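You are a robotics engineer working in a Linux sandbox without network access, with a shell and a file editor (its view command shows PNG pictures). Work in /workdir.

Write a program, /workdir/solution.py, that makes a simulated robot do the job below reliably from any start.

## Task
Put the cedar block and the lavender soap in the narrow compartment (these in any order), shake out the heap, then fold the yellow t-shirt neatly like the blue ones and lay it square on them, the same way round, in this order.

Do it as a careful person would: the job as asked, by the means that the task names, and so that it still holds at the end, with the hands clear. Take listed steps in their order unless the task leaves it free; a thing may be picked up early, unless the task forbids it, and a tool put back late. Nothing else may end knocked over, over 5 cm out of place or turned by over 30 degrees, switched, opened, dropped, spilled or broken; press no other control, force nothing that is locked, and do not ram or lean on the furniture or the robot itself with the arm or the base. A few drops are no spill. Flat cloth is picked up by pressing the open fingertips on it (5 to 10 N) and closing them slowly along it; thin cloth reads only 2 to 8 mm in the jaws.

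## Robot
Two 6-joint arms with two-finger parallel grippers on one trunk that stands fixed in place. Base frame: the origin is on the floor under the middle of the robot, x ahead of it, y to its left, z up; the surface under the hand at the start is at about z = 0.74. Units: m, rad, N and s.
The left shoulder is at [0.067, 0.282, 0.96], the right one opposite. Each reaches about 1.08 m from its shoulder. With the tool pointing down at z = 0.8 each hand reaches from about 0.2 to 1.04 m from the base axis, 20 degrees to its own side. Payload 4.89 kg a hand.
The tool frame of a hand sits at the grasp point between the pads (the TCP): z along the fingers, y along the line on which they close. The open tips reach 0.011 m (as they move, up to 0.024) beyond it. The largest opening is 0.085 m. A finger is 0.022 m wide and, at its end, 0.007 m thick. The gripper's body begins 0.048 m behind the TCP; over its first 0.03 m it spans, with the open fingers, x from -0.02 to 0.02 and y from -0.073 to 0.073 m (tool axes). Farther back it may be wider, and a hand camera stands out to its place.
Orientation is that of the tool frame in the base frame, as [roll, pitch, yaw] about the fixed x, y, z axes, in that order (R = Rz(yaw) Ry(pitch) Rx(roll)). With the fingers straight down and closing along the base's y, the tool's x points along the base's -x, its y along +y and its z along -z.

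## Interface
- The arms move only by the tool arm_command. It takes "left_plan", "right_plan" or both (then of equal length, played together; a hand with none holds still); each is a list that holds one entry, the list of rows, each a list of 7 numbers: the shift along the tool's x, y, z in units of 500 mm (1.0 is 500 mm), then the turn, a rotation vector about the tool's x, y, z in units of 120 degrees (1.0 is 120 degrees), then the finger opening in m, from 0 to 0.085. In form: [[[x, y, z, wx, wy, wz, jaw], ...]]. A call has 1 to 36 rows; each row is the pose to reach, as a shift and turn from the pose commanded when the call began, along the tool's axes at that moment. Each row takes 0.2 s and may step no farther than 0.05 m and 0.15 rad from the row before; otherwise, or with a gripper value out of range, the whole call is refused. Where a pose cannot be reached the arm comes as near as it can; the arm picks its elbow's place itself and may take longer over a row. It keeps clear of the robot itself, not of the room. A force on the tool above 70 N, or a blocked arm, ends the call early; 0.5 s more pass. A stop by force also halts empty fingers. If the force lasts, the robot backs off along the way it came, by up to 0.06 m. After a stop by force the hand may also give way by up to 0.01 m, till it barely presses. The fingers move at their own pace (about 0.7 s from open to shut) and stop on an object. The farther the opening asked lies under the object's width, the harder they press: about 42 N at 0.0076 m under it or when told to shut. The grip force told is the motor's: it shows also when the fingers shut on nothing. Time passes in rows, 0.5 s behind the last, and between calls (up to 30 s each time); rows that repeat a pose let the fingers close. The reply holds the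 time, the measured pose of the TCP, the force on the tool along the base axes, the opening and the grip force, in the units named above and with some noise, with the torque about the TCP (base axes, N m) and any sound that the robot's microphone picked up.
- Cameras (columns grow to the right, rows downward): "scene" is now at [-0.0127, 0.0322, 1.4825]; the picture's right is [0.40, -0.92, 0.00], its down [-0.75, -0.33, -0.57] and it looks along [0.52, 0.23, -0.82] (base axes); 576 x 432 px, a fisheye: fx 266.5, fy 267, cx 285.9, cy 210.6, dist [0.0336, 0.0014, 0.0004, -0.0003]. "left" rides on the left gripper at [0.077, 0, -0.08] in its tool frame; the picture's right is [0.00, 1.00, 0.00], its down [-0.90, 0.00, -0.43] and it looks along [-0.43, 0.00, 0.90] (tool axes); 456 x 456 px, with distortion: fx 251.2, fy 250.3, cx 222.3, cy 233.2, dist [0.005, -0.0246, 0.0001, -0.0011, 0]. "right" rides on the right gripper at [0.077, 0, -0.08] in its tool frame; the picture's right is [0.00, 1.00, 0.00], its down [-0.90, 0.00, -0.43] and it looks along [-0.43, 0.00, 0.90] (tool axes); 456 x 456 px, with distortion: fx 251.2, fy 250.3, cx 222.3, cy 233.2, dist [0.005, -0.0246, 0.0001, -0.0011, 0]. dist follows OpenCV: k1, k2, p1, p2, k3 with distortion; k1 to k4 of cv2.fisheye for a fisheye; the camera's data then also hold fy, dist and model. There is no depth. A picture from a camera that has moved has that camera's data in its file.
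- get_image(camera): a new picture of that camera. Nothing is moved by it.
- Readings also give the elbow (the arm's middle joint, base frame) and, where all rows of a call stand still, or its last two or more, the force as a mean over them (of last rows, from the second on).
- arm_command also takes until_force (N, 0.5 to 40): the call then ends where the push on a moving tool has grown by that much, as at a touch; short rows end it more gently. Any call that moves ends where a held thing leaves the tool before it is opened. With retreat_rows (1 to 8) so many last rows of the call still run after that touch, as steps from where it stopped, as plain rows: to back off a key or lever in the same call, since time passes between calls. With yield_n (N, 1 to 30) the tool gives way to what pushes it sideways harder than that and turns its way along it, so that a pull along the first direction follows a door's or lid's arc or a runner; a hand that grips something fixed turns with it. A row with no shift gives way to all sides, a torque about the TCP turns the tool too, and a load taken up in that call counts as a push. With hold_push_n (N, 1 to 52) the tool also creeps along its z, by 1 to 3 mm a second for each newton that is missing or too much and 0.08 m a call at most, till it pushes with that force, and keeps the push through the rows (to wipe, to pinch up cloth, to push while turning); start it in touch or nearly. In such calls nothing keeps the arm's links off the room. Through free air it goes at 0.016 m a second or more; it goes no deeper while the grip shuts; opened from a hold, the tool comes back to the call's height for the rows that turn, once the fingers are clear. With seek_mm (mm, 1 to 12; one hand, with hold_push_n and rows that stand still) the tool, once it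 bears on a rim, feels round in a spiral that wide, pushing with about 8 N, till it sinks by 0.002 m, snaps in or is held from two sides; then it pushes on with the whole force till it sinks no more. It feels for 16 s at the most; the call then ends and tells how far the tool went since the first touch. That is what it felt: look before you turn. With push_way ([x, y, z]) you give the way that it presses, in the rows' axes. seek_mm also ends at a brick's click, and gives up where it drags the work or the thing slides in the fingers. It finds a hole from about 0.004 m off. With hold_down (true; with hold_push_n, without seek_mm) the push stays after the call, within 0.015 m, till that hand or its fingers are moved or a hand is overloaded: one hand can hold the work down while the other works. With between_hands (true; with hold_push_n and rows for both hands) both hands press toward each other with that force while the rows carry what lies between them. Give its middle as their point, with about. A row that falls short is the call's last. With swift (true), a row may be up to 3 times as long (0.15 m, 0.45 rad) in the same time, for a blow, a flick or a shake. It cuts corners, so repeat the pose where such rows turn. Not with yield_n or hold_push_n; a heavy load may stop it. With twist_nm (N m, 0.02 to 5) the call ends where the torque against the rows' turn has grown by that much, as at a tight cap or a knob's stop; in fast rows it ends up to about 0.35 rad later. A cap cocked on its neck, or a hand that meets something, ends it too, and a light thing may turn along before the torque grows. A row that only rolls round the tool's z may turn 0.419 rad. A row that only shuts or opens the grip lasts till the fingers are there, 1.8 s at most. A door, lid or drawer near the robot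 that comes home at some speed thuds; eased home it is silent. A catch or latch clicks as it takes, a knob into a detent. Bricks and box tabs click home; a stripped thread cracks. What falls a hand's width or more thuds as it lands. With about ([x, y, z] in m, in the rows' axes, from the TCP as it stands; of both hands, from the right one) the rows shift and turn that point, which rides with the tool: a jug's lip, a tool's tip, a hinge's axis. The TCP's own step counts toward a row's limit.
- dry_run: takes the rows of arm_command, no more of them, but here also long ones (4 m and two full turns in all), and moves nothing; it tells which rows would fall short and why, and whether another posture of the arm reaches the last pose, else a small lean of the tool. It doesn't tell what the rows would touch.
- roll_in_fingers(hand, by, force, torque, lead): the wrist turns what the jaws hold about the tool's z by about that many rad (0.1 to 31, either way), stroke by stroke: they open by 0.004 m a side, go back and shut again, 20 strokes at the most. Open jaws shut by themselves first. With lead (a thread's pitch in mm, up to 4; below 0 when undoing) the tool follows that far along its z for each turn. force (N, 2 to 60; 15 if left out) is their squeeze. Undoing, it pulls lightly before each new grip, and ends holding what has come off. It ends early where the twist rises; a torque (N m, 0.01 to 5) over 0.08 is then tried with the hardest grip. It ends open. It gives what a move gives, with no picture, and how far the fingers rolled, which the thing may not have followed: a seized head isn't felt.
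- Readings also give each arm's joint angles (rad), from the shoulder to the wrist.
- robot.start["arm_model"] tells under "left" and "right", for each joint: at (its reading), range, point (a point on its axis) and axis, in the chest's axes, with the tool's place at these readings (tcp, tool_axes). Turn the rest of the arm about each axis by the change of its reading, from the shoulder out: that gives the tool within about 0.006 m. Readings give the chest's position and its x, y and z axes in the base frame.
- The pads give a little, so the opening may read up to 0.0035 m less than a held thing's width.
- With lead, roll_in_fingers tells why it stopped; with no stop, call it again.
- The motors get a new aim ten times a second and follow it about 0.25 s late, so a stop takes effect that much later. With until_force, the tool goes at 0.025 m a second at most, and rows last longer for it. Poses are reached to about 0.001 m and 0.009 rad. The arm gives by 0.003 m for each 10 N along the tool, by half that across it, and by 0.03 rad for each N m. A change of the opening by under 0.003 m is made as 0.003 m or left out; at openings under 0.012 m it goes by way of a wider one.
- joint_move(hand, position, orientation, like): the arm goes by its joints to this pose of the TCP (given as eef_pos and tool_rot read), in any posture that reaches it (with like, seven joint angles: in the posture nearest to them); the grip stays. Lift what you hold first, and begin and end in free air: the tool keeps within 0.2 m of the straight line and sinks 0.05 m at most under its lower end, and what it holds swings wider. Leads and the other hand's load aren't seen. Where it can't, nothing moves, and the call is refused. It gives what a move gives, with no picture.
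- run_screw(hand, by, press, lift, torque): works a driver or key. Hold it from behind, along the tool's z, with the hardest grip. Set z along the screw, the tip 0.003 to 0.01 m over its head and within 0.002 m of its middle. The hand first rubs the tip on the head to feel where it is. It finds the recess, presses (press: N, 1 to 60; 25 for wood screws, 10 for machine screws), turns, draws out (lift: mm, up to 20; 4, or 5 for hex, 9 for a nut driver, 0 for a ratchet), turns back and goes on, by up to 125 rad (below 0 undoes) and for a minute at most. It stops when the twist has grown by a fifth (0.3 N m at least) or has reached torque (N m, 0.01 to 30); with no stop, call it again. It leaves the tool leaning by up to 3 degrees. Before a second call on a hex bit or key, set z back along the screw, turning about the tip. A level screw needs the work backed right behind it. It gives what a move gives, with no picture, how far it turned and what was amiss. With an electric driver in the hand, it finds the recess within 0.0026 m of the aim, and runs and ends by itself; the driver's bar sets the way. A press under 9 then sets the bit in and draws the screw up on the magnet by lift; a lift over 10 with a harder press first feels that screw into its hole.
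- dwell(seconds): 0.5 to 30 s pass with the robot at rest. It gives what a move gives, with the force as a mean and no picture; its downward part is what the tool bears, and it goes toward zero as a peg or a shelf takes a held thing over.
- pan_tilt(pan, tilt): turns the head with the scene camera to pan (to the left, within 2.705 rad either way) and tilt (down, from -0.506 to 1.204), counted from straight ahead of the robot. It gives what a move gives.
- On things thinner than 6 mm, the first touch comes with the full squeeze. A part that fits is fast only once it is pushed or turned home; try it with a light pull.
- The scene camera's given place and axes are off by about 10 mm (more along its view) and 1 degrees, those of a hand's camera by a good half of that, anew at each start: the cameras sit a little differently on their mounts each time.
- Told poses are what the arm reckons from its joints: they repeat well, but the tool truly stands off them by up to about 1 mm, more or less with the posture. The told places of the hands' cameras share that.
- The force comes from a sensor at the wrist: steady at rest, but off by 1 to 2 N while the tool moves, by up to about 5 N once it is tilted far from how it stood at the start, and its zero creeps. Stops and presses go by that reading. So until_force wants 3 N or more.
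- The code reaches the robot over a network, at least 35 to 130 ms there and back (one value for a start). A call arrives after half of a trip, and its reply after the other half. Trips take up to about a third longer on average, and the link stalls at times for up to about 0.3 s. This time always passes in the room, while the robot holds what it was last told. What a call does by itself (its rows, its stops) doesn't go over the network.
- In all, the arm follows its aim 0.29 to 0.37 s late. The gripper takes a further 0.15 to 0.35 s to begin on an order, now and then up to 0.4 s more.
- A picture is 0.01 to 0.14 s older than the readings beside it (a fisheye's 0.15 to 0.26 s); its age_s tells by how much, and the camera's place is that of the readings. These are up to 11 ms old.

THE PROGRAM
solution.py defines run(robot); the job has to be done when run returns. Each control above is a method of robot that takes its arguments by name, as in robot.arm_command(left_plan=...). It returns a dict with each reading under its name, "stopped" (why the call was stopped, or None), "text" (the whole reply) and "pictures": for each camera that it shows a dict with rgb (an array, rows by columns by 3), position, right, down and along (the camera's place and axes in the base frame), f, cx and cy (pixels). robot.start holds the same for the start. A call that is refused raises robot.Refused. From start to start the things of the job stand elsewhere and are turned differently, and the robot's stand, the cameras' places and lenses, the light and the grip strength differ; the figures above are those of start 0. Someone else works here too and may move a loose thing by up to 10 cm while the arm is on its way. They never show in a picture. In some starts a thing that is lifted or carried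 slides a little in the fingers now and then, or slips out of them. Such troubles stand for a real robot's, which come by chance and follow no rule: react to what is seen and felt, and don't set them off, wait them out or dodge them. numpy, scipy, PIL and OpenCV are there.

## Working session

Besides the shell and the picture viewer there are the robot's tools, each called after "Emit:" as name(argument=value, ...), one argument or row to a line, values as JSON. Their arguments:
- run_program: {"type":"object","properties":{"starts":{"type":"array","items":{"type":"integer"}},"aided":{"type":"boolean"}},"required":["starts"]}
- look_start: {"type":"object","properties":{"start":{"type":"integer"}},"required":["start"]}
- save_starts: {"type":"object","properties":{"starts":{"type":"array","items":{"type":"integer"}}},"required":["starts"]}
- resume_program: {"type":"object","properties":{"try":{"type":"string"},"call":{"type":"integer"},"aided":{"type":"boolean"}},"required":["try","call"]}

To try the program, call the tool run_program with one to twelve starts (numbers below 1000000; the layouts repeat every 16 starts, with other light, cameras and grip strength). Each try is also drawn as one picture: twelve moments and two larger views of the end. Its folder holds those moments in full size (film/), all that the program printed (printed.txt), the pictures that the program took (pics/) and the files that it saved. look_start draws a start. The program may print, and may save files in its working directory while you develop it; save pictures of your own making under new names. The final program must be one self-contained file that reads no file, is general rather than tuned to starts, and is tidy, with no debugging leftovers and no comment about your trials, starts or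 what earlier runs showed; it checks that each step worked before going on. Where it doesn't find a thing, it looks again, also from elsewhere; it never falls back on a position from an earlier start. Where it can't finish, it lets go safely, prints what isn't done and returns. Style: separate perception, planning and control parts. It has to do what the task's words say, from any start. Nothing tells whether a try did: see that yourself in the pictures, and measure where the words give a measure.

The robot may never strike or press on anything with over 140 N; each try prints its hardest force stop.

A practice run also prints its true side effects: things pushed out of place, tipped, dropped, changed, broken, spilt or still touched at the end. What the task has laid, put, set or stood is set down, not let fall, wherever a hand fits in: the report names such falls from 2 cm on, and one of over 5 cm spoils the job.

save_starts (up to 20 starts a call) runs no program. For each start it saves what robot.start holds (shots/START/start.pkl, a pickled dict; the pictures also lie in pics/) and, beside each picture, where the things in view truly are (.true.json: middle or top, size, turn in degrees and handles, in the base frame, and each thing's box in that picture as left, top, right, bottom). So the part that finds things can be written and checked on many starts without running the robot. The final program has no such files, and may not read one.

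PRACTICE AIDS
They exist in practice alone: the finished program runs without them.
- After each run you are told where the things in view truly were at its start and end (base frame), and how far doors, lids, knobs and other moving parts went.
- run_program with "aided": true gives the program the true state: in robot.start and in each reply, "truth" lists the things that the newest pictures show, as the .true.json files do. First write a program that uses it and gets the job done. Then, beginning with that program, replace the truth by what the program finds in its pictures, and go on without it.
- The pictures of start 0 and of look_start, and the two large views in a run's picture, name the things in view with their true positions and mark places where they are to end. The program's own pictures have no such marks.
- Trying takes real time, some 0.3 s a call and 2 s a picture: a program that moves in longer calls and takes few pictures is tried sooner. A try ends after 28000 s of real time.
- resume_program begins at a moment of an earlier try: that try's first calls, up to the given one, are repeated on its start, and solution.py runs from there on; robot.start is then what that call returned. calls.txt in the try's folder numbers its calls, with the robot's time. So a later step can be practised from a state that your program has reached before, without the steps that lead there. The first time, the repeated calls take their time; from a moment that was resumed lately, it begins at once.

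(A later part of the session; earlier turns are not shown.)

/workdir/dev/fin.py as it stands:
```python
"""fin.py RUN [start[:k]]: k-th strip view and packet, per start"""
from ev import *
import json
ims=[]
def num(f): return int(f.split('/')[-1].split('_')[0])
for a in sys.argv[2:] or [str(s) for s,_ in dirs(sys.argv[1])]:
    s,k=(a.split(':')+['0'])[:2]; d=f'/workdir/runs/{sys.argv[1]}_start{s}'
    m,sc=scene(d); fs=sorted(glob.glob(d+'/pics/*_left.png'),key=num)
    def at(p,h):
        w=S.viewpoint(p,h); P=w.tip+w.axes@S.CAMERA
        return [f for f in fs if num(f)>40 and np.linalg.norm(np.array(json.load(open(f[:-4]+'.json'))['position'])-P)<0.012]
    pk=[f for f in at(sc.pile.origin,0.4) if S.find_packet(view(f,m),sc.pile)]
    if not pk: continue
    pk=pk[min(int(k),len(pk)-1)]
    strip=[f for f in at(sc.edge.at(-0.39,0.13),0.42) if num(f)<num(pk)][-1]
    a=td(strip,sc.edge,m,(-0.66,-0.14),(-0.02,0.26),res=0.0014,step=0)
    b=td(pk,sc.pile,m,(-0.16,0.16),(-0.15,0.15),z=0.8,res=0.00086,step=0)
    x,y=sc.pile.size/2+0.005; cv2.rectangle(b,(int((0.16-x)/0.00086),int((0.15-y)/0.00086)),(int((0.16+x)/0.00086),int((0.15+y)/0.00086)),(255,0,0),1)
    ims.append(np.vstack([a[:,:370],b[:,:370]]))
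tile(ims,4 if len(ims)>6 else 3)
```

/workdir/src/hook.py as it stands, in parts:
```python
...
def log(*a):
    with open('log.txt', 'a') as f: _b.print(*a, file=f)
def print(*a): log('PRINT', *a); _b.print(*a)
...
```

Emit:
run_program(
  starts=[144,145,146,147,148,150,151,153,154,157,158,159],
  aided=true,
)

```text
start 144: the program ran to its end; ended at 725 s after 320 calls; force stops 0; side effects: ct tee is still touched; picture: runs/020_start144/film.png
truly, at the start (base frame, m): cedar block middle [0.618, 0.112, 0.75], turned 67.0 degrees; narrow compartment top [0.392, -0.103, 0.745], turned -132.0 degrees; lavender soap middle [0.545, 0.067, 0.75], turned 77.0 degrees; yellow t-shirt middle [0.794, 0.017, 0.772], its own corners (two of the hem, then the upper outer ends) [[0.736, 0.072, 0.741], [0.792, 0.024, 0.741], [0.755, -0.087, 0.741], [0.812, 0.11, 0.741]], the middle of its top edge [0.834, -0.06, 0.745], 21% lying open; folded blue t-shirt middle [0.514, -0.209, 0.776], turned -131.0 degrees; folded blue t-shirt middle [0.52, -0.217, 0.755], turned -132.0 degrees; wardrobe tray middle [0.493, -0.192, 0.755], turned -132.0 degrees
truly, at the end (base frame, m): cedar block middle [0.427, -0.06, 0.755], turned 49.0 degrees; narrow compartment top [0.392, -0.103, 0.745], turned -132.0 degrees; lavender soap middle [0.354, -0.142, 0.755], turned 49.0 degrees; yellow t-shirt middle [0.731, 0.012, 0.76], its own corners (two of the hem, then the upper outer ends) [[0.76, 0.046, 0.743], [0.673, -0.028, 0.742], [0.653, -0.091, 0.741], [0.784, 0.052, 0.776]], the middle of its top edge [0.737, -0.009, 0.774], 22% lying open; folded blue t-shirt middle [0.514, -0.208, 0.776], turned -131.0 degrees; folded blue t-shirt middle [0.52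, -0.217, 0.755], turned -132.0 degrees; wardrobe tray middle [0.493, -0.192, 0.755], turned -132.0 degrees
moves ends side stroke
Trying again: the right hand holds no cloth
Edges [-0.118  0.102 -0.118  0.122] pile [0.179 0.217]
Trying again: the folded shirt sticks out by 0.023 m
moves ends ends side stroke stroke stroke side stroke
Edges [-0.12   0.094 -0.112  0.126] pile [0.179 0.218]
Trying again: the folded shirt sticks out by 0.026 m
CUT failed

start 145: the program ran to its end; ended at 722 s after 315 calls; force stops 0; side effects: ct tee is still touched; picture: runs/020_start145/film.png
truly, at the start (base frame, m): cedar block middle [0.611, 0.071, 0.75], turned -70.0 degrees; narrow compartment top [0.366, -0.137, 0.745], turned -136.0 degrees; lavender soap middle [0.49, 0.037, 0.75], turned 25.0 degrees; yellow t-shirt middle [0.725, -0.039, 0.772], its own corners (two of the hem, then the upper outer ends) [[0.666, 0.014, 0.741], [0.723, -0.031, 0.741], [0.69, -0.144, 0.741], [0.74, 0.055, 0.741]], the middle of its top edge [0.768, -0.114, 0.745], 20% lying open; folded blue t-shirt middle [0.478, -0.253, 0.776], turned -136.0 degrees; folded blue t-shirt middle [0.48, -0.262, 0.755], turned -137.0 degrees; wardrobe tray middle [0.459, -0.235, 0.755], turned -136.0 degrees
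truly, at the end (base frame, m): cedar block middle [0.406, -0.098, 0.755], turned -136.0 degrees; narrow compartment top [0.366, -0.137, 0.745], turned -136.0 degrees; lavender soap middle [0.329, -0.175, 0.755], turned 44.0 degrees; yellow t-shirt middle [0.679, 0.093, 0.747], its own corners (two of the hem, then the upper outer ends) [[0.784, 0.294, 0.755], [0.911, 0.169, 0.758], [0.773, -0.126, 0.752], [0.554, 0.054, 0.776]], the middle of its top edge [0.53, -0.03, 0.742], 74% lying open; wardrobe tray middle [0.459, -0.235, 0.755], turned -136.0 degrees; folded blue t-shirt middle [0.479, -0.253, 0.776], turned -136.0 degrees; folded blue t-shirt middle [0.48, -0.262, 0.755], turned -137.0 degrees
truly, parts that move: cordless stapler trigger slides from 0 (shut) to 7 (open) mm: -0 at the start, -0 to -0 on the way, -0 at the end
Trying again: the lavender soap has moved
moves ends side stroke
Edges [-0.116  0.102 -0.112  0.126] pile [0.179 0.215]
Trying again: the folded shirt sticks out by 0.022 m
Trying again: the hands would meet
moves ends failed ends ends side turn side
CUT failed ends failed ends ends side turn side

start 146: the program ran to its end; ended at 351 s after 163 calls; force stops 0; side effects: none; picture: runs/020_start146/film.png
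truly, at the start (base frame, m): cedar block middle [0.54, 0.027, 0.75], turned 78.0 degrees; narrow compartment top [0.357, -0.138, 0.745], turned -135.0 degrees; lavender soap middle [0.449, 0.035, 0.75], turned -147.0 degrees; yellow t-shirt middle [0.727, -0.076, 0.772], its own corners (two of the hem, then the upper outer ends) [[0.655, -0.043, 0.741], [0.723, -0.07, 0.741], [0.725, -0.187, 0.741], [0.714, 0.017, 0.741]], the middle of its top edge [0.79, -0.135, 0.745], 21% lying open; folded blue t-shirt middle [0.473, -0.251, 0.776], turned -134.0 degrees; folded blue t-shirt middle [0.475, -0.259, 0.755], turned -136.0 degrees; wardrobe tray middle [0.453, -0.233, 0.755], turned -135.0 degrees
truly, at the end (base frame, m): cedar block middle [0.394, -0.098, 0.755], turned 45.0 degrees; narrow compartment top [0.357, -0.138, 0.745], turned -135.0 degrees; lavender soap middle [0.318, -0.177, 0.755], turned -135.0 degrees; yellow t-shirt middle [0.465, -0.246, 0.8], its own corners (two of the hem, then the upper outer ends) [[0.53, -0.277, 0.795], [0.505, -0.306, 0.796], [0.474, -0.318, 0.803], [0.527, -0.252, 0.802]], the middle of its top edge [0.535, -0.331, 0.798], 28% lying open; folded blue t-shirt middle [0.473, -0.251, 0.776], turned -134.0 degrees; folded blue t-shirt middle [0.475, -0.259, 0.755], turned -136.0 degrees
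truly, parts that move: cordless stapler trigger slides from 0 (shut) to 7 (open) mm: -0 at the start, -0 to -0 on the way, -0 at the end
moves ends side stroke
Edges [-0.088  0.096 -0.116  0.108] pile [0.18  0.217]
Done.

start 147: the program ran to its end; ended at 720 s after 301 calls; force stops 0; side effects: ct tee is still touched; picture: runs/020_start147/film.png
truly, at the start (base frame, m): cedar block middle [0.67, 0.174, 0.75], turned -63.0 degrees; narrow compartment top [0.472, -0.02, 0.745], turned -138.0 degrees; lavender soap middle [0.629, 0.1, 0.75], turned -24.0 degrees; yellow t-shirt middle [0.858, 0.056, 0.772], its own corners (two of the hem, then the upper outer ends) [[0.782, 0.081, 0.741], [0.853, 0.061, 0.741], [0.867, -0.054, 0.741], [0.835, 0.147, 0.741]], the middle of its top edge [0.927, 0.004, 0.745], 21% lying open; folded blue t-shirt middle [0.582, -0.139, 0.776], turned -137.0 degrees; folded blue t-shirt middle [0.582, -0.149, 0.755], turned -139.0 degrees; wardrobe tray middle [0.563, -0.12, 0.755], turned -138.0 degrees
truly, at the end (base frame, m): cedar block middle [0.514, 0.016, 0.755], turned -138.0 degrees; narrow compartment top [0.472, -0.02, 0.745], turned -138.0 degrees; lavender soap middle [0.432, -0.057, 0.755], turned 42.0 degrees; yellow t-shirt middle [0.888, 0.204, 0.75], its own corners (two of the hem, then the upper outer ends) [[1.054, 0.118, 0.747], [0.895, 0.024, 0.756], [0.702, 0.192, 0.742], [1.016, 0.331, 0.741]], the middle of its top edge [0.772, 0.335, 0.749], 59% lying open; wardrobe tray middle [0.563, -0.12, 0.755], turned -138.0 degrees; folded blue t-shirt middle [0.582, -0.139, 0.776], turned -137.0 degrees; folded blue t-shirt middle [0.582, -0.149, 0.755], turned -139.0 degrees
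Trying again: the cedar block has moved
Trying again: stopped in row 21 (left hand): the held thing left the tool; the commanded pose is now the measured one
Trying again: stopped in row 4 (left hand): the held thing left the tool; the commanded pose is now the measured one
CUT failed ends ends ends ends failed ends ends ends side turn side failed ends ends

start 148: the program ran to its end; ended at 356 s after 164 calls; force stops 0; side effects: none; picture: runs/020_start148/film.png
truly, at the start (base frame, m): cedar block middle [0.781, 0.162, 0.75], turned -173.0 degrees; narrow compartment top [0.539, -0.03, 0.745], turned -134.0 degrees; lavender soap middle [0.656, 0.116, 0.75], turned -107.0 degrees; yellow t-shirt middle [0.897, 0.095, 0.772], its own corners (two of the hem, then the upper outer ends) [[0.847, 0.156, 0.741], [0.896, 0.103, 0.741], [0.847, -0.003, 0.741], [0.927, 0.185, 0.741]], the middle of its top edge [0.929, 0.014, 0.745], 21% lying open; folded blue t-shirt middle [0.656, -0.142, 0.776], turned -134.0 degrees; wardrobe tray middle [0.636, -0.125, 0.755], turned -134.0 degrees; folded blue t-shirt middle [0.659, -0.151, 0.755], turned -135.0 degrees
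truly, at the end (base frame, m): cedar block middle [0.578, 0.009, 0.755], turned -134.0 degrees; narrow compartment top [0.539, -0.03, 0.745], turned -134.0 degrees; lavender soap middle [0.501, -0.069, 0.755], turned -135.0 degrees; yellow t-shirt middle [0.654, -0.139, 0.8], its own corners (two of the hem, then the upper outer ends) [[0.708, -0.175, 0.795], [0.689, -0.197, 0.794], [0.673, -0.23, 0.796], [0.706, -0.143, 0.803]], the middle of its top edge [0.734, -0.212, 0.788], 27% lying open
moves ends side stroke
Edges [-0.092  0.09  -0.11   0.122] pile [0.179 0.215]
Done.

start 150: the program ran to its end; ended at 663 s after 288 calls; force stops 0; side effects: none; picture: runs/020_start150/film.png
truly, at the start (base frame, m): cedar block middle [0.724, 0.251, 0.75], turned -46.0 degrees; narrow compartment top [0.479, 0.038, 0.745], turned -133.0 degrees; lavender soap middle [0.649, 0.198, 0.75], turned 57.0 degrees; yellow t-shirt middle [0.884, 0.127, 0.772], its own corners (two of the hem, then the upper outer ends) [[0.848, 0.198, 0.741], [0.884, 0.135, 0.741], [0.813, 0.043, 0.741], [0.932, 0.208, 0.741]], the middle of its top edge [0.896, 0.041, 0.745], 21% lying open; folded blue t-shirt middle [0.597, -0.072, 0.776], turned -133.0 degrees; folded blue t-shirt middle [0.602, -0.081, 0.755], turned -134.0 degrees; wardrobe tray middle [0.577, -0.055, 0.755], turned -133.0 degrees
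truly, at the end (base frame, m): cedar block middle [0.515, 0.079, 0.755], turned -133.0 degrees; narrow compartment top [0.479, 0.038, 0.745], turned -133.0 degrees; lavender soap middle [0.44, -0.002, 0.755], turned 48.0 degrees; yellow t-shirt middle [0.597, -0.067, 0.8], its own corners (two of the hem, then the upper outer ends) [[0.664, -0.1, 0.797], [0.642, -0.126, 0.796], [0.647, -0.122, 0.8], [0.587, -0.118, 0.805]], the middle of its top edge [0.68, -0.146, 0.788], 26% lying open
moves ends side
Trying again: the right hand holds no cloth
Trying again: the shirt does not lie as it should for the next fold
Trying again: the shirt does not lie as it should for the next fold
Trying again: the shirt does not lie as it should for the next fold
moves ends ends ends ends side
Edges [-0.094  0.084 -0.11   0.118] pile [0.18  0.216]
Done.

start 151: the program ran to its end; ended at 725 s after 310 calls; force stops 0; side effects: ct tee is still touched; picture: runs/020_start151/film.png
truly, at the start (base frame, m): cedar block middle [0.658, 0.113, 0.75], turned -138.0 degrees; narrow compartment top [0.474, -0.116, 0.745], turned -136.0 degrees; lavender soap middle [0.56, 0.048, 0.75], turned 157.0 degrees; yellow t-shirt middle [0.84, -0.05, 0.772], its own corners (two of the hem, then the upper outer ends) [[0.797, 0.017, 0.741], [0.84, -0.042, 0.741], [0.778, -0.142, 0.741], [0.88, 0.036, 0.741]], the middle of its top edge [0.861, -0.134, 0.745], 21% lying open; folded blue t-shirt middle [0.589, -0.23, 0.776], turned -135.0 degrees; folded blue t-shirt middle [0.591, -0.239, 0.755], turned -136.0 degrees; wardrobe tray middle [0.569, -0.212, 0.755], turned -136.0 degrees; battery pack middle [1.078, -0.418, 0.807], turned -42.0 degrees
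truly, at the end (base frame, m): cedar block middle [0.515, -0.075, 0.755], turned -135.0 degrees; narrow compartment top [0.475, -0.116, 0.745], turned -136.0 degrees; lavender soap middle [0.435, -0.152, 0.755], turned -136.0 degrees; yellow t-shirt middle [0.847, 0.113, 0.753], its own corners (two of the hem, then the upper outer ends) [[0.76, -0.091, 0.742], [0.69, 0.079, 0.746], [0.919, 0.244, 0.741], [1.027, 0.029, 0.741]], the middle of its top edge [0.834, 0.129, 0.743], 53% lying open; folded blue t-shirt middle [0.589, -0.23, 0.776], turned -135.0 degrees; folded blue t-shirt middle [0.591, -0.239, 0.755], turned -136.0 degrees; wardrobe tray middle [0.569, -0.212, 0.755], turned -136.0 degrees
Trying again: stopped in row 7 (left hand): the held thing left the tool; the commanded pose is now the measured one
moves ends side stroke
Edges [-0.094  0.092 -0.1    0.122] pile [0.18  0.215]
Trying again: the folded shirt FORCED
Trying again: the left hand holds no cloth
CUT failed failed ends ends ends ends side turn side

start 153: the program ran to its end; ended at 439 s after 191 calls; force stops 0; side effects: none; picture: runs/020_start153/film.png
truly, at the start (base frame, m): cedar block middle [0.69, 0.293, 0.75], turned 8.0 degrees; narrow compartment top [0.472, 0.056, 0.745], turned -137.0 degrees; lavender soap middle [0.592, 0.23, 0.75], turned 159.0 degrees; yellow t-shirt middle [0.837, 0.135, 0.772], its own corners (two of the hem, then the upper outer ends) [[0.769, 0.177, 0.741], [0.834, 0.142, 0.741], [0.822, 0.026, 0.741], [0.836, 0.23, 0.741]], the middle of its top edge [0.893, 0.069, 0.745], 21% lying open; folded blue t-shirt middle [0.583, -0.062, 0.776], turned -137.0 degrees; folded blue t-shirt middle [0.584, -0.071, 0.755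], turned -138.0 degrees; wardrobe tray middle [0.564, -0.043, 0.755], turned -137.0 degrees
truly, at the end (base frame, m): cedar block middle [0.513, 0.093, 0.755], turned 43.0 degrees; narrow compartment top [0.472, 0.056, 0.745], turned -137.0 degrees; lavender soap middle [0.433, 0.019, 0.755], turned -137.0 degrees; yellow t-shirt middle [0.59, -0.056, 0.8], its own corners (two of the hem, then the upper outer ends) [[0.647, -0.088, 0.802], [0.62, -0.126, 0.8], [0.587, -0.136, 0.801], [0.677, -0.032, 0.799]], the middle of its top edge [0.666, -0.143, 0.789], 28% lying open
moves ends side stroke stroke stroke side
Edges [-0.106  0.086 -0.11   0.122] pile [0.178 0.216]
Done.

start 154: the program ran to its end; ended at 366 s after 171 calls; force stops 0; side effects: none; picture: runs/020_start154/film.png
truly, at the start (base frame, m): cedar block middle [0.574, 0.211, 0.75], turned -140.0 degrees; narrow compartment top [0.392, -0.032, 0.745], turned -135.0 degrees; lavender soap middle [0.521, 0.105, 0.75], turned -100.0 degrees; yellow t-shirt middle [0.773, 0.071, 0.772], its own corners (two of the hem, then the upper outer ends) [[0.74, 0.143, 0.741], [0.774, 0.079, 0.741], [0.7, -0.011, 0.741], [0.825, 0.151, 0.741]], the middle of its top edge [0.783, -0.015, 0.745], 21% lying open; folded blue t-shirt middle [0.508, -0.145, 0.776], turned -134.0 degrees; folded blue t-shirt middle [0.51, -0.153, 0.755], turned -136.0 degrees; wardrobe tray middle [0.488, -0.127, 0.755], turned -135.0 degrees
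truly, at the end (base frame, m): cedar block middle [0.432, 0.008, 0.755], turned -135.0 degrees; narrow compartment top [0.392, -0.032, 0.745], turned -135.0 degrees; lavender soap middle [0.353, -0.068, 0.755], turned -135.0 degrees; yellow t-shirt middle [0.509, -0.136, 0.8], its own corners (two of the hem, then the upper outer ends) [[0.593, -0.153, 0.795], [0.535, -0.212, 0.796], [0.517, -0.21, 0.804], [0.556, -0.147, 0.804]], the middle of its top edge [0.574, -0.211, 0.788], 27% lying open
Trying again: the lavender soap has moved
moves ends side stroke
Edges [-0.102  0.086 -0.112  0.104] pile [0.179 0.216]
Done.

start 157: the program ran to its end; ended at 721 s after 310 calls; force stops 0; side effects: ct tee is still touched; picture: runs/020_start157/film.png
truly, at the start (base frame, m): cedar block middle [0.709, 0.156, 0.75], turned 170.0 degrees; narrow compartment top [0.534, -0.032, 0.745], turned -135.0 degrees; lavender soap middle [0.656, 0.097, 0.75], turned 45.0 degrees; yellow t-shirt middle [0.91, 0.015, 0.772], its own corners (two of the hem, then the upper outer ends) [[0.865, 0.08, 0.741], [0.91, 0.023, 0.741], [0.852, -0.079, 0.741], [0.948, 0.102, 0.741]], the middle of its top edge [0.935, -0.068, 0.745], 21% lying open; folded blue t-shirt middle [0.649, -0.145, 0.776], turned -134.0 degrees; folded blue t-shirt middle [0.652, -0.153, 0.755], turned -136.0 degrees; wardrobe tray middle [0.629, -0.127, 0.755], turned -135.0 degrees
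truly, at the end (base frame, m): cedar block middle [0.574, 0.01, 0.755], turned -135.0 degrees; narrow compartment top [0.534, -0.032, 0.745], turned -135.0 degrees; lavender soap middle [0.496, -0.067, 0.755], turned -136.0 degrees; yellow t-shirt middle [0.804, 0.105, 0.758], its own corners (two of the hem, then the upper outer ends) [[0.905, 0.203, 0.745], [0.929, -0.05, 0.743], [0.775, 0.101, 0.76], [0.664, 0.147, 0.741]], the middle of its top edge [0.861, 0.039, 0.743], 29% lying open; wardrobe tray middle [0.629, -0.127, 0.755], turned -135.0 degrees; folded blue t-shirt middle [0.649, -0.145, 0.776], turned -134.0 degrees; folded blue t-shirt middle [0.652, -0.153, 0.755], turned -136.0 degrees; battery pack middle [1.148, -0.348, 0.807], turned -42.0 degrees; cordless stapler middle [1.229, -0.296, 0.807], turned -42.0 degrees
Trying again: a move was refused (row 1 steps farther than a row can; nothing moved)
Trying again: a move was refused (row 1 steps farther than a row can; nothing moved)
Trying again: a hand did not get to its place
Trying again: the right hand holds no cloth
Trying again: the right hand holds no cloth
Trying again: stopped in row 8 (left hand): the held thing left the tool; the commanded pose is now the measured one
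Trying again: stopped in row 24 (right hand): the held thing left the tool; the commanded pose is now the measured one
Trying again: stopped in row 11 (left hand): the held thing left the tool; the commanded pose is now the measured one
CUT failed ends ends failed failed failed ends failed failed ends failed ends failed ends ends failed

start 158: the program ran to its end; ended at 346 s after 163 calls; force stops 0; side effects: none; picture: runs/020_start158/film.png
truly, at the start (base frame, m): cedar block middle [0.652, 0.177, 0.75], turned -144.0 degrees; narrow compartment top [0.4, -0.03, 0.745], turned -134.0 degrees; lavender soap middle [0.513, 0.152, 0.75], turned 46.0 degrees; yellow t-shirt middle [0.756, 0.035, 0.772], its own corners (two of the hem, then the upper outer ends) [[0.723, 0.108, 0.741], [0.757, 0.043, 0.741], [0.681, -0.046, 0.741], [0.808, 0.114, 0.741]], the middle of its top edge [0.765, -0.051, 0.745], 21% lying open; folded blue t-shirt middle [0.518, -0.14, 0.776], turned -133.0 degrees; folded blue t-shirt middle [0.522, -0.149, 0.755], turned -135.0 degrees; wardrobe tray middle [0.497, -0.123, 0.755], turned -134.0 degrees
truly, at the end (base frame, m): cedar block middle [0.438, 0.012, 0.755], turned -134.0 degrees; narrow compartment top [0.4, -0.03, 0.745], turned -134.0 degrees; lavender soap middle [0.362, -0.067, 0.755], turned 47.0 degrees; yellow t-shirt middle [0.516, -0.131, 0.799], its own corners (two of the hem, then the upper outer ends) [[0.596, -0.154, 0.795], [0.566, -0.181, 0.795], [0.53, -0.219, 0.797], [0.564, -0.128, 0.801]], the middle of its top edge [0.592, -0.217, 0.791], 28% lying open
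moves ends side stroke
Edges [-0.096  0.092 -0.116  0.108] pile [0.181 0.217]
Done.

start 159: the program ran to its end; ended at 364 s after 164 calls; force stops 0; side effects: none; picture: runs/020_start159/film.png
truly, at the start (base frame, m): cedar block middle [0.596, 0.192, 0.75], turned -5.0 degrees; narrow compartment top [0.397, -0.017, 0.745], turned -135.0 degrees; lavender soap middle [0.531, 0.118, 0.75], turned 136.0 degrees; yellow t-shirt middle [0.79, 0.094, 0.772], its own corners (two of the hem, then the upper outer ends) [[0.738, 0.154, 0.741], [0.788, 0.102, 0.741], [0.742, -0.005, 0.741], [0.817, 0.185, 0.741]], the middle of its top edge [0.823, 0.014, 0.745], 21% lying open; folded blue t-shirt middle [0.513, -0.13, 0.776], turned -134.0 degrees; folded blue t-shirt middle [0.516, -0.138, 0.755], turned -135.0 degrees; wardrobe tray middle [0.493, -0.112, 0.755], turned -135.0 degrees
truly, at the end (base frame, m): cedar block middle [0.437, 0.021, 0.755], turned 46.0 degrees; narrow compartment top [0.397, -0.017, 0.745], turned -135.0 degrees; lavender soap middle [0.359, -0.057, 0.755], turned 46.0 degrees; yellow t-shirt middle [0.515, -0.124, 0.799], its own corners (two of the hem, then the upper outer ends) [[0.599, -0.134, 0.793], [0.522, -0.222, 0.794], [0.543, -0.187, 0.792], [0.559, -0.135, 0.794]], the middle of its top edge [0.593, -0.203, 0.788], 30% lying open
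moves ends side stroke
Edges [-0.1    0.094 -0.114  0.12 ] pile [0.179 0.215]
Done.
```

```bash
cd /workdir/dev; cat > rl.py <<'E'
import sys,glob,re,numpy as np
for d in sorted(glob.glob(f'/workdir/runs/{sys.argv[1]}_*')):
    L=open(d+'/log.txt').read().split('\n'); out=[]
    for i,l in enumerate(L):
        if 'RELAY' in l and 'VARIANT' not in l:
            t=[x for x in L[i+1:i+3] if 'TRUE' in x]
            if not t: out.append(l[9:]+' ?'); continue
            p=[np.array(x.split(),float) for x in re.findall(r'\[([^\]]*)\]',t[0])]
            out.append('%-16s far %+.3f near %+.3f  hem %+.3f %+.3f  corners'%(l[9:],p[2][0],p[3][0],p[0][0],p[1][0])+' '.join('%+.3f'%q[0] for q in p[5:]))
    if out: print(d[-3:]); print('\n'.join(out))
E
python rl.py 020; python fin.py 020 144:0 144:2 145 146 148 150:1 151 153 154 158 159
```

```text
145
None             far +0.059 near -0.038  hem -0.121 +0.051  corners-0.121 -0.108 +0.102 +0.100
{}               far +0.054 near -0.039  hem -0.119 +0.051  corners-0.120 -0.105 +0.104 +0.095
{'YAW': 0.5}     far +0.049 near -0.040  hem -0.119 +0.051  corners-0.121 -0.106 +0.105 +0.095
{'YAW': -0.5}    far +0.072 near -0.042  hem -0.120 +0.051  corners-0.121 -0.105 +0.105 +0.096
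{'LEAN': 0.4}    far +0.078 near -0.043  hem -0.119 +0.051  corners-0.120 -0.108 +0.104 +0.095
{'NARROW': 0.35} far +0.042 near -0.033  hem -0.120 +0.051  corners-0.120 -0.108 +0.105 +0.095
{'NARROW': 0.2}  far +0.042 near -0.039  hem -0.120 +0.051  corners-0.120 -0.106 +0.105 +0.095
146
None             far +0.058 near -0.045  hem -0.021 +0.017  corners-0.101 -0.088 +0.087 +0.094
{'YAW': -0.5}    far +0.058 near -0.045  hem -0.022 +0.016  corners-0.101 -0.090 +0.086 +0.091
{'NARROW': 0.2}  far +0.054 near -0.041  hem -0.022 +0.018  corners-0.100 -0.090 +0.086 +0.098
{}               far +0.052 near -0.045  hem -0.022 +0.017  corners-0.102 -0.090 +0.085 +0.099
{'LEAN': 0.4}    far +0.067 near -0.056  hem -0.021 +0.017  corners-0.102 -0.090 +0.085 +0.098
{'YAW': 0.5}     far +0.071 near -0.055  hem -0.021 +0.015  corners-0.101 -0.090 +0.084 +0.100
{'NARROW': 0.35} far +0.046 near -0.039  hem -0.022 +0.016  corners-0.103 -0.089 +0.084 +0.101
148
None             far +0.052 near -0.028  hem -0.011 +0.018  corners-0.101 -0.088 +0.083 +0.095
{'NARROW': 0.35} far +0.031 near -0.019  hem -0.011 +0.018  corners-0.100 -0.090 +0.083 +0.093
{}               far +0.049 near -0.038  hem -0.011 +0.018  corners-0.102 -0.088 +0.083 +0.093
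{'LEAN': 0.4}    far +0.060 near -0.044  hem -0.011 +0.018  corners-0.102 -0.089 +0.083 +0.093
{'NARROW': 0.2}  far +0.053 near -0.033  hem -0.011 +0.018  corners-0.101 -0.087 +0.083 +0.093
{'YAW': -0.5}    far +0.058 near -0.029  hem -0.011 +0.018  corners-0.102 -0.089 +0.083 +0.092
{'YAW': 0.5}     far +0.053 near -0.033  hem -0.011 +0.018  corners-0.102 -0.089 +0.083 +0.094
153
None             far +0.056 near -0.074  hem -0.025 +0.020  corners-0.099 -0.099 +0.080 +0.090
{'YAW': 0.5}     far +0.038 near -0.084  hem -0.026 +0.020  corners-0.099 +0.080 +0.087 -0.100
{'NARROW': 0.35} far +0.024 near -0.074  hem -0.026 +0.020  corners-0.100 -0.094 +0.080 +0.089
{'YAW': -0.5}    far +0.058 near -0.102  hem -0.026 +0.018  corners-0.101 +0.080 +0.088 -0.099
{}               far +0.052 near -0.097  hem -0.027 +0.018  corners-0.102 +0.078 +0.090 -0.100
{'NARROW': 0.2}  far +0.034 near -0.084  hem -0.028 +0.020  corners-0.102 +0.079 +0.090 -0.099
{'LEAN': 0.4}    far +0.049 near -0.087  hem -0.027 +0.018  corners-0.102 +0.078 +0.090 -0.100
154
None             far +0.057 near -0.029  hem -0.051 +0.033  corners-0.098 -0.104 +0.085 +0.095
{'LEAN': 0.4}    far +0.083 near -0.043  hem -0.051 +0.031  corners-0.100 -0.106 +0.085 +0.094
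{'YAW': -0.5}    far +0.058 near -0.057  hem -0.052 +0.031  corners-0.102 -0.105 +0.086 +0.093
{'NARROW': 0.35} far +0.029 near -0.022  hem -0.052 +0.031  corners-0.100 -0.105 +0.085 +0.093
{'YAW': 0.5}     far +0.037 near -0.026  hem -0.051 +0.031  corners-0.099 -0.107 +0.084 +0.093
{}               far +0.059 near -0.039  hem -0.051 +0.031  corners-0.101 -0.107 +0.085 +0.095
{'NARROW': 0.2}  far +0.043 near -0.030  hem -0.052 +0.031  corners-0.100 -0.107 +0.085 +0.093
158
None             far +0.049 near -0.052  hem -0.037 -0.001  corners-0.099 -0.096 +0.085 +0.101
{'NARROW': 0.2}  far +0.057 near -0.042  hem -0.039 -0.003  corners-0.099 -0.096 +0.086 +0.100
{'LEAN': 0.4}    far +0.071 near -0.051  hem -0.040 -0.002  corners-0.099 -0.096 +0.086 +0.100
{}               far +0.062 near -0.054  hem -0.040 -0.001  corners-0.099 -0.096 +0.086 +0.100
{'YAW': -0.5}    far +0.074 near -0.058  hem -0.041 -0.002  corners-0.099 -0.097 +0.087 +0.102
{'YAW': 0.5}     far +0.058 near -0.051  hem -0.041 -0.002  corners-0.096 -0.097 +0.086 +0.100
{'NARROW': 0.35} far +0.050 near -0.040  hem -0.042 -0.002  corners-0.099 -0.096 +0.086 +0.100
159
None             far +0.024 near +0.021  hem -0.054 +0.062  corners-0.097 -0.100 +0.092 +0.092
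{'YAW': -0.5}    far +0.052 near +0.015  hem -0.054 +0.062  corners-0.097 -0.101 +0.092 +0.091
{'NARROW': 0.35} far +0.036 near +0.013  hem -0.054 +0.062  corners-0.098 -0.100 +0.092 +0.088
{'NARROW': 0.2}  far +0.031 near +0.011  hem -0.054 +0.062  corners-0.097 -0.101 +0.092 +0.091
{'LEAN': 0.4}    far +0.061 near -0.011  hem -0.053 +0.062  corners-0.099 -0.101 +0.091 +0.089
{}               far +0.067 near -0.030  hem -0.054 +0.062  corners-0.097 -0.101 +0.091 +0.090
{'YAW': 0.5}     far +0.021 near -0.027  hem -0.054 +0.061  corners-0.099 -0.102 +0.091 +0.090
```

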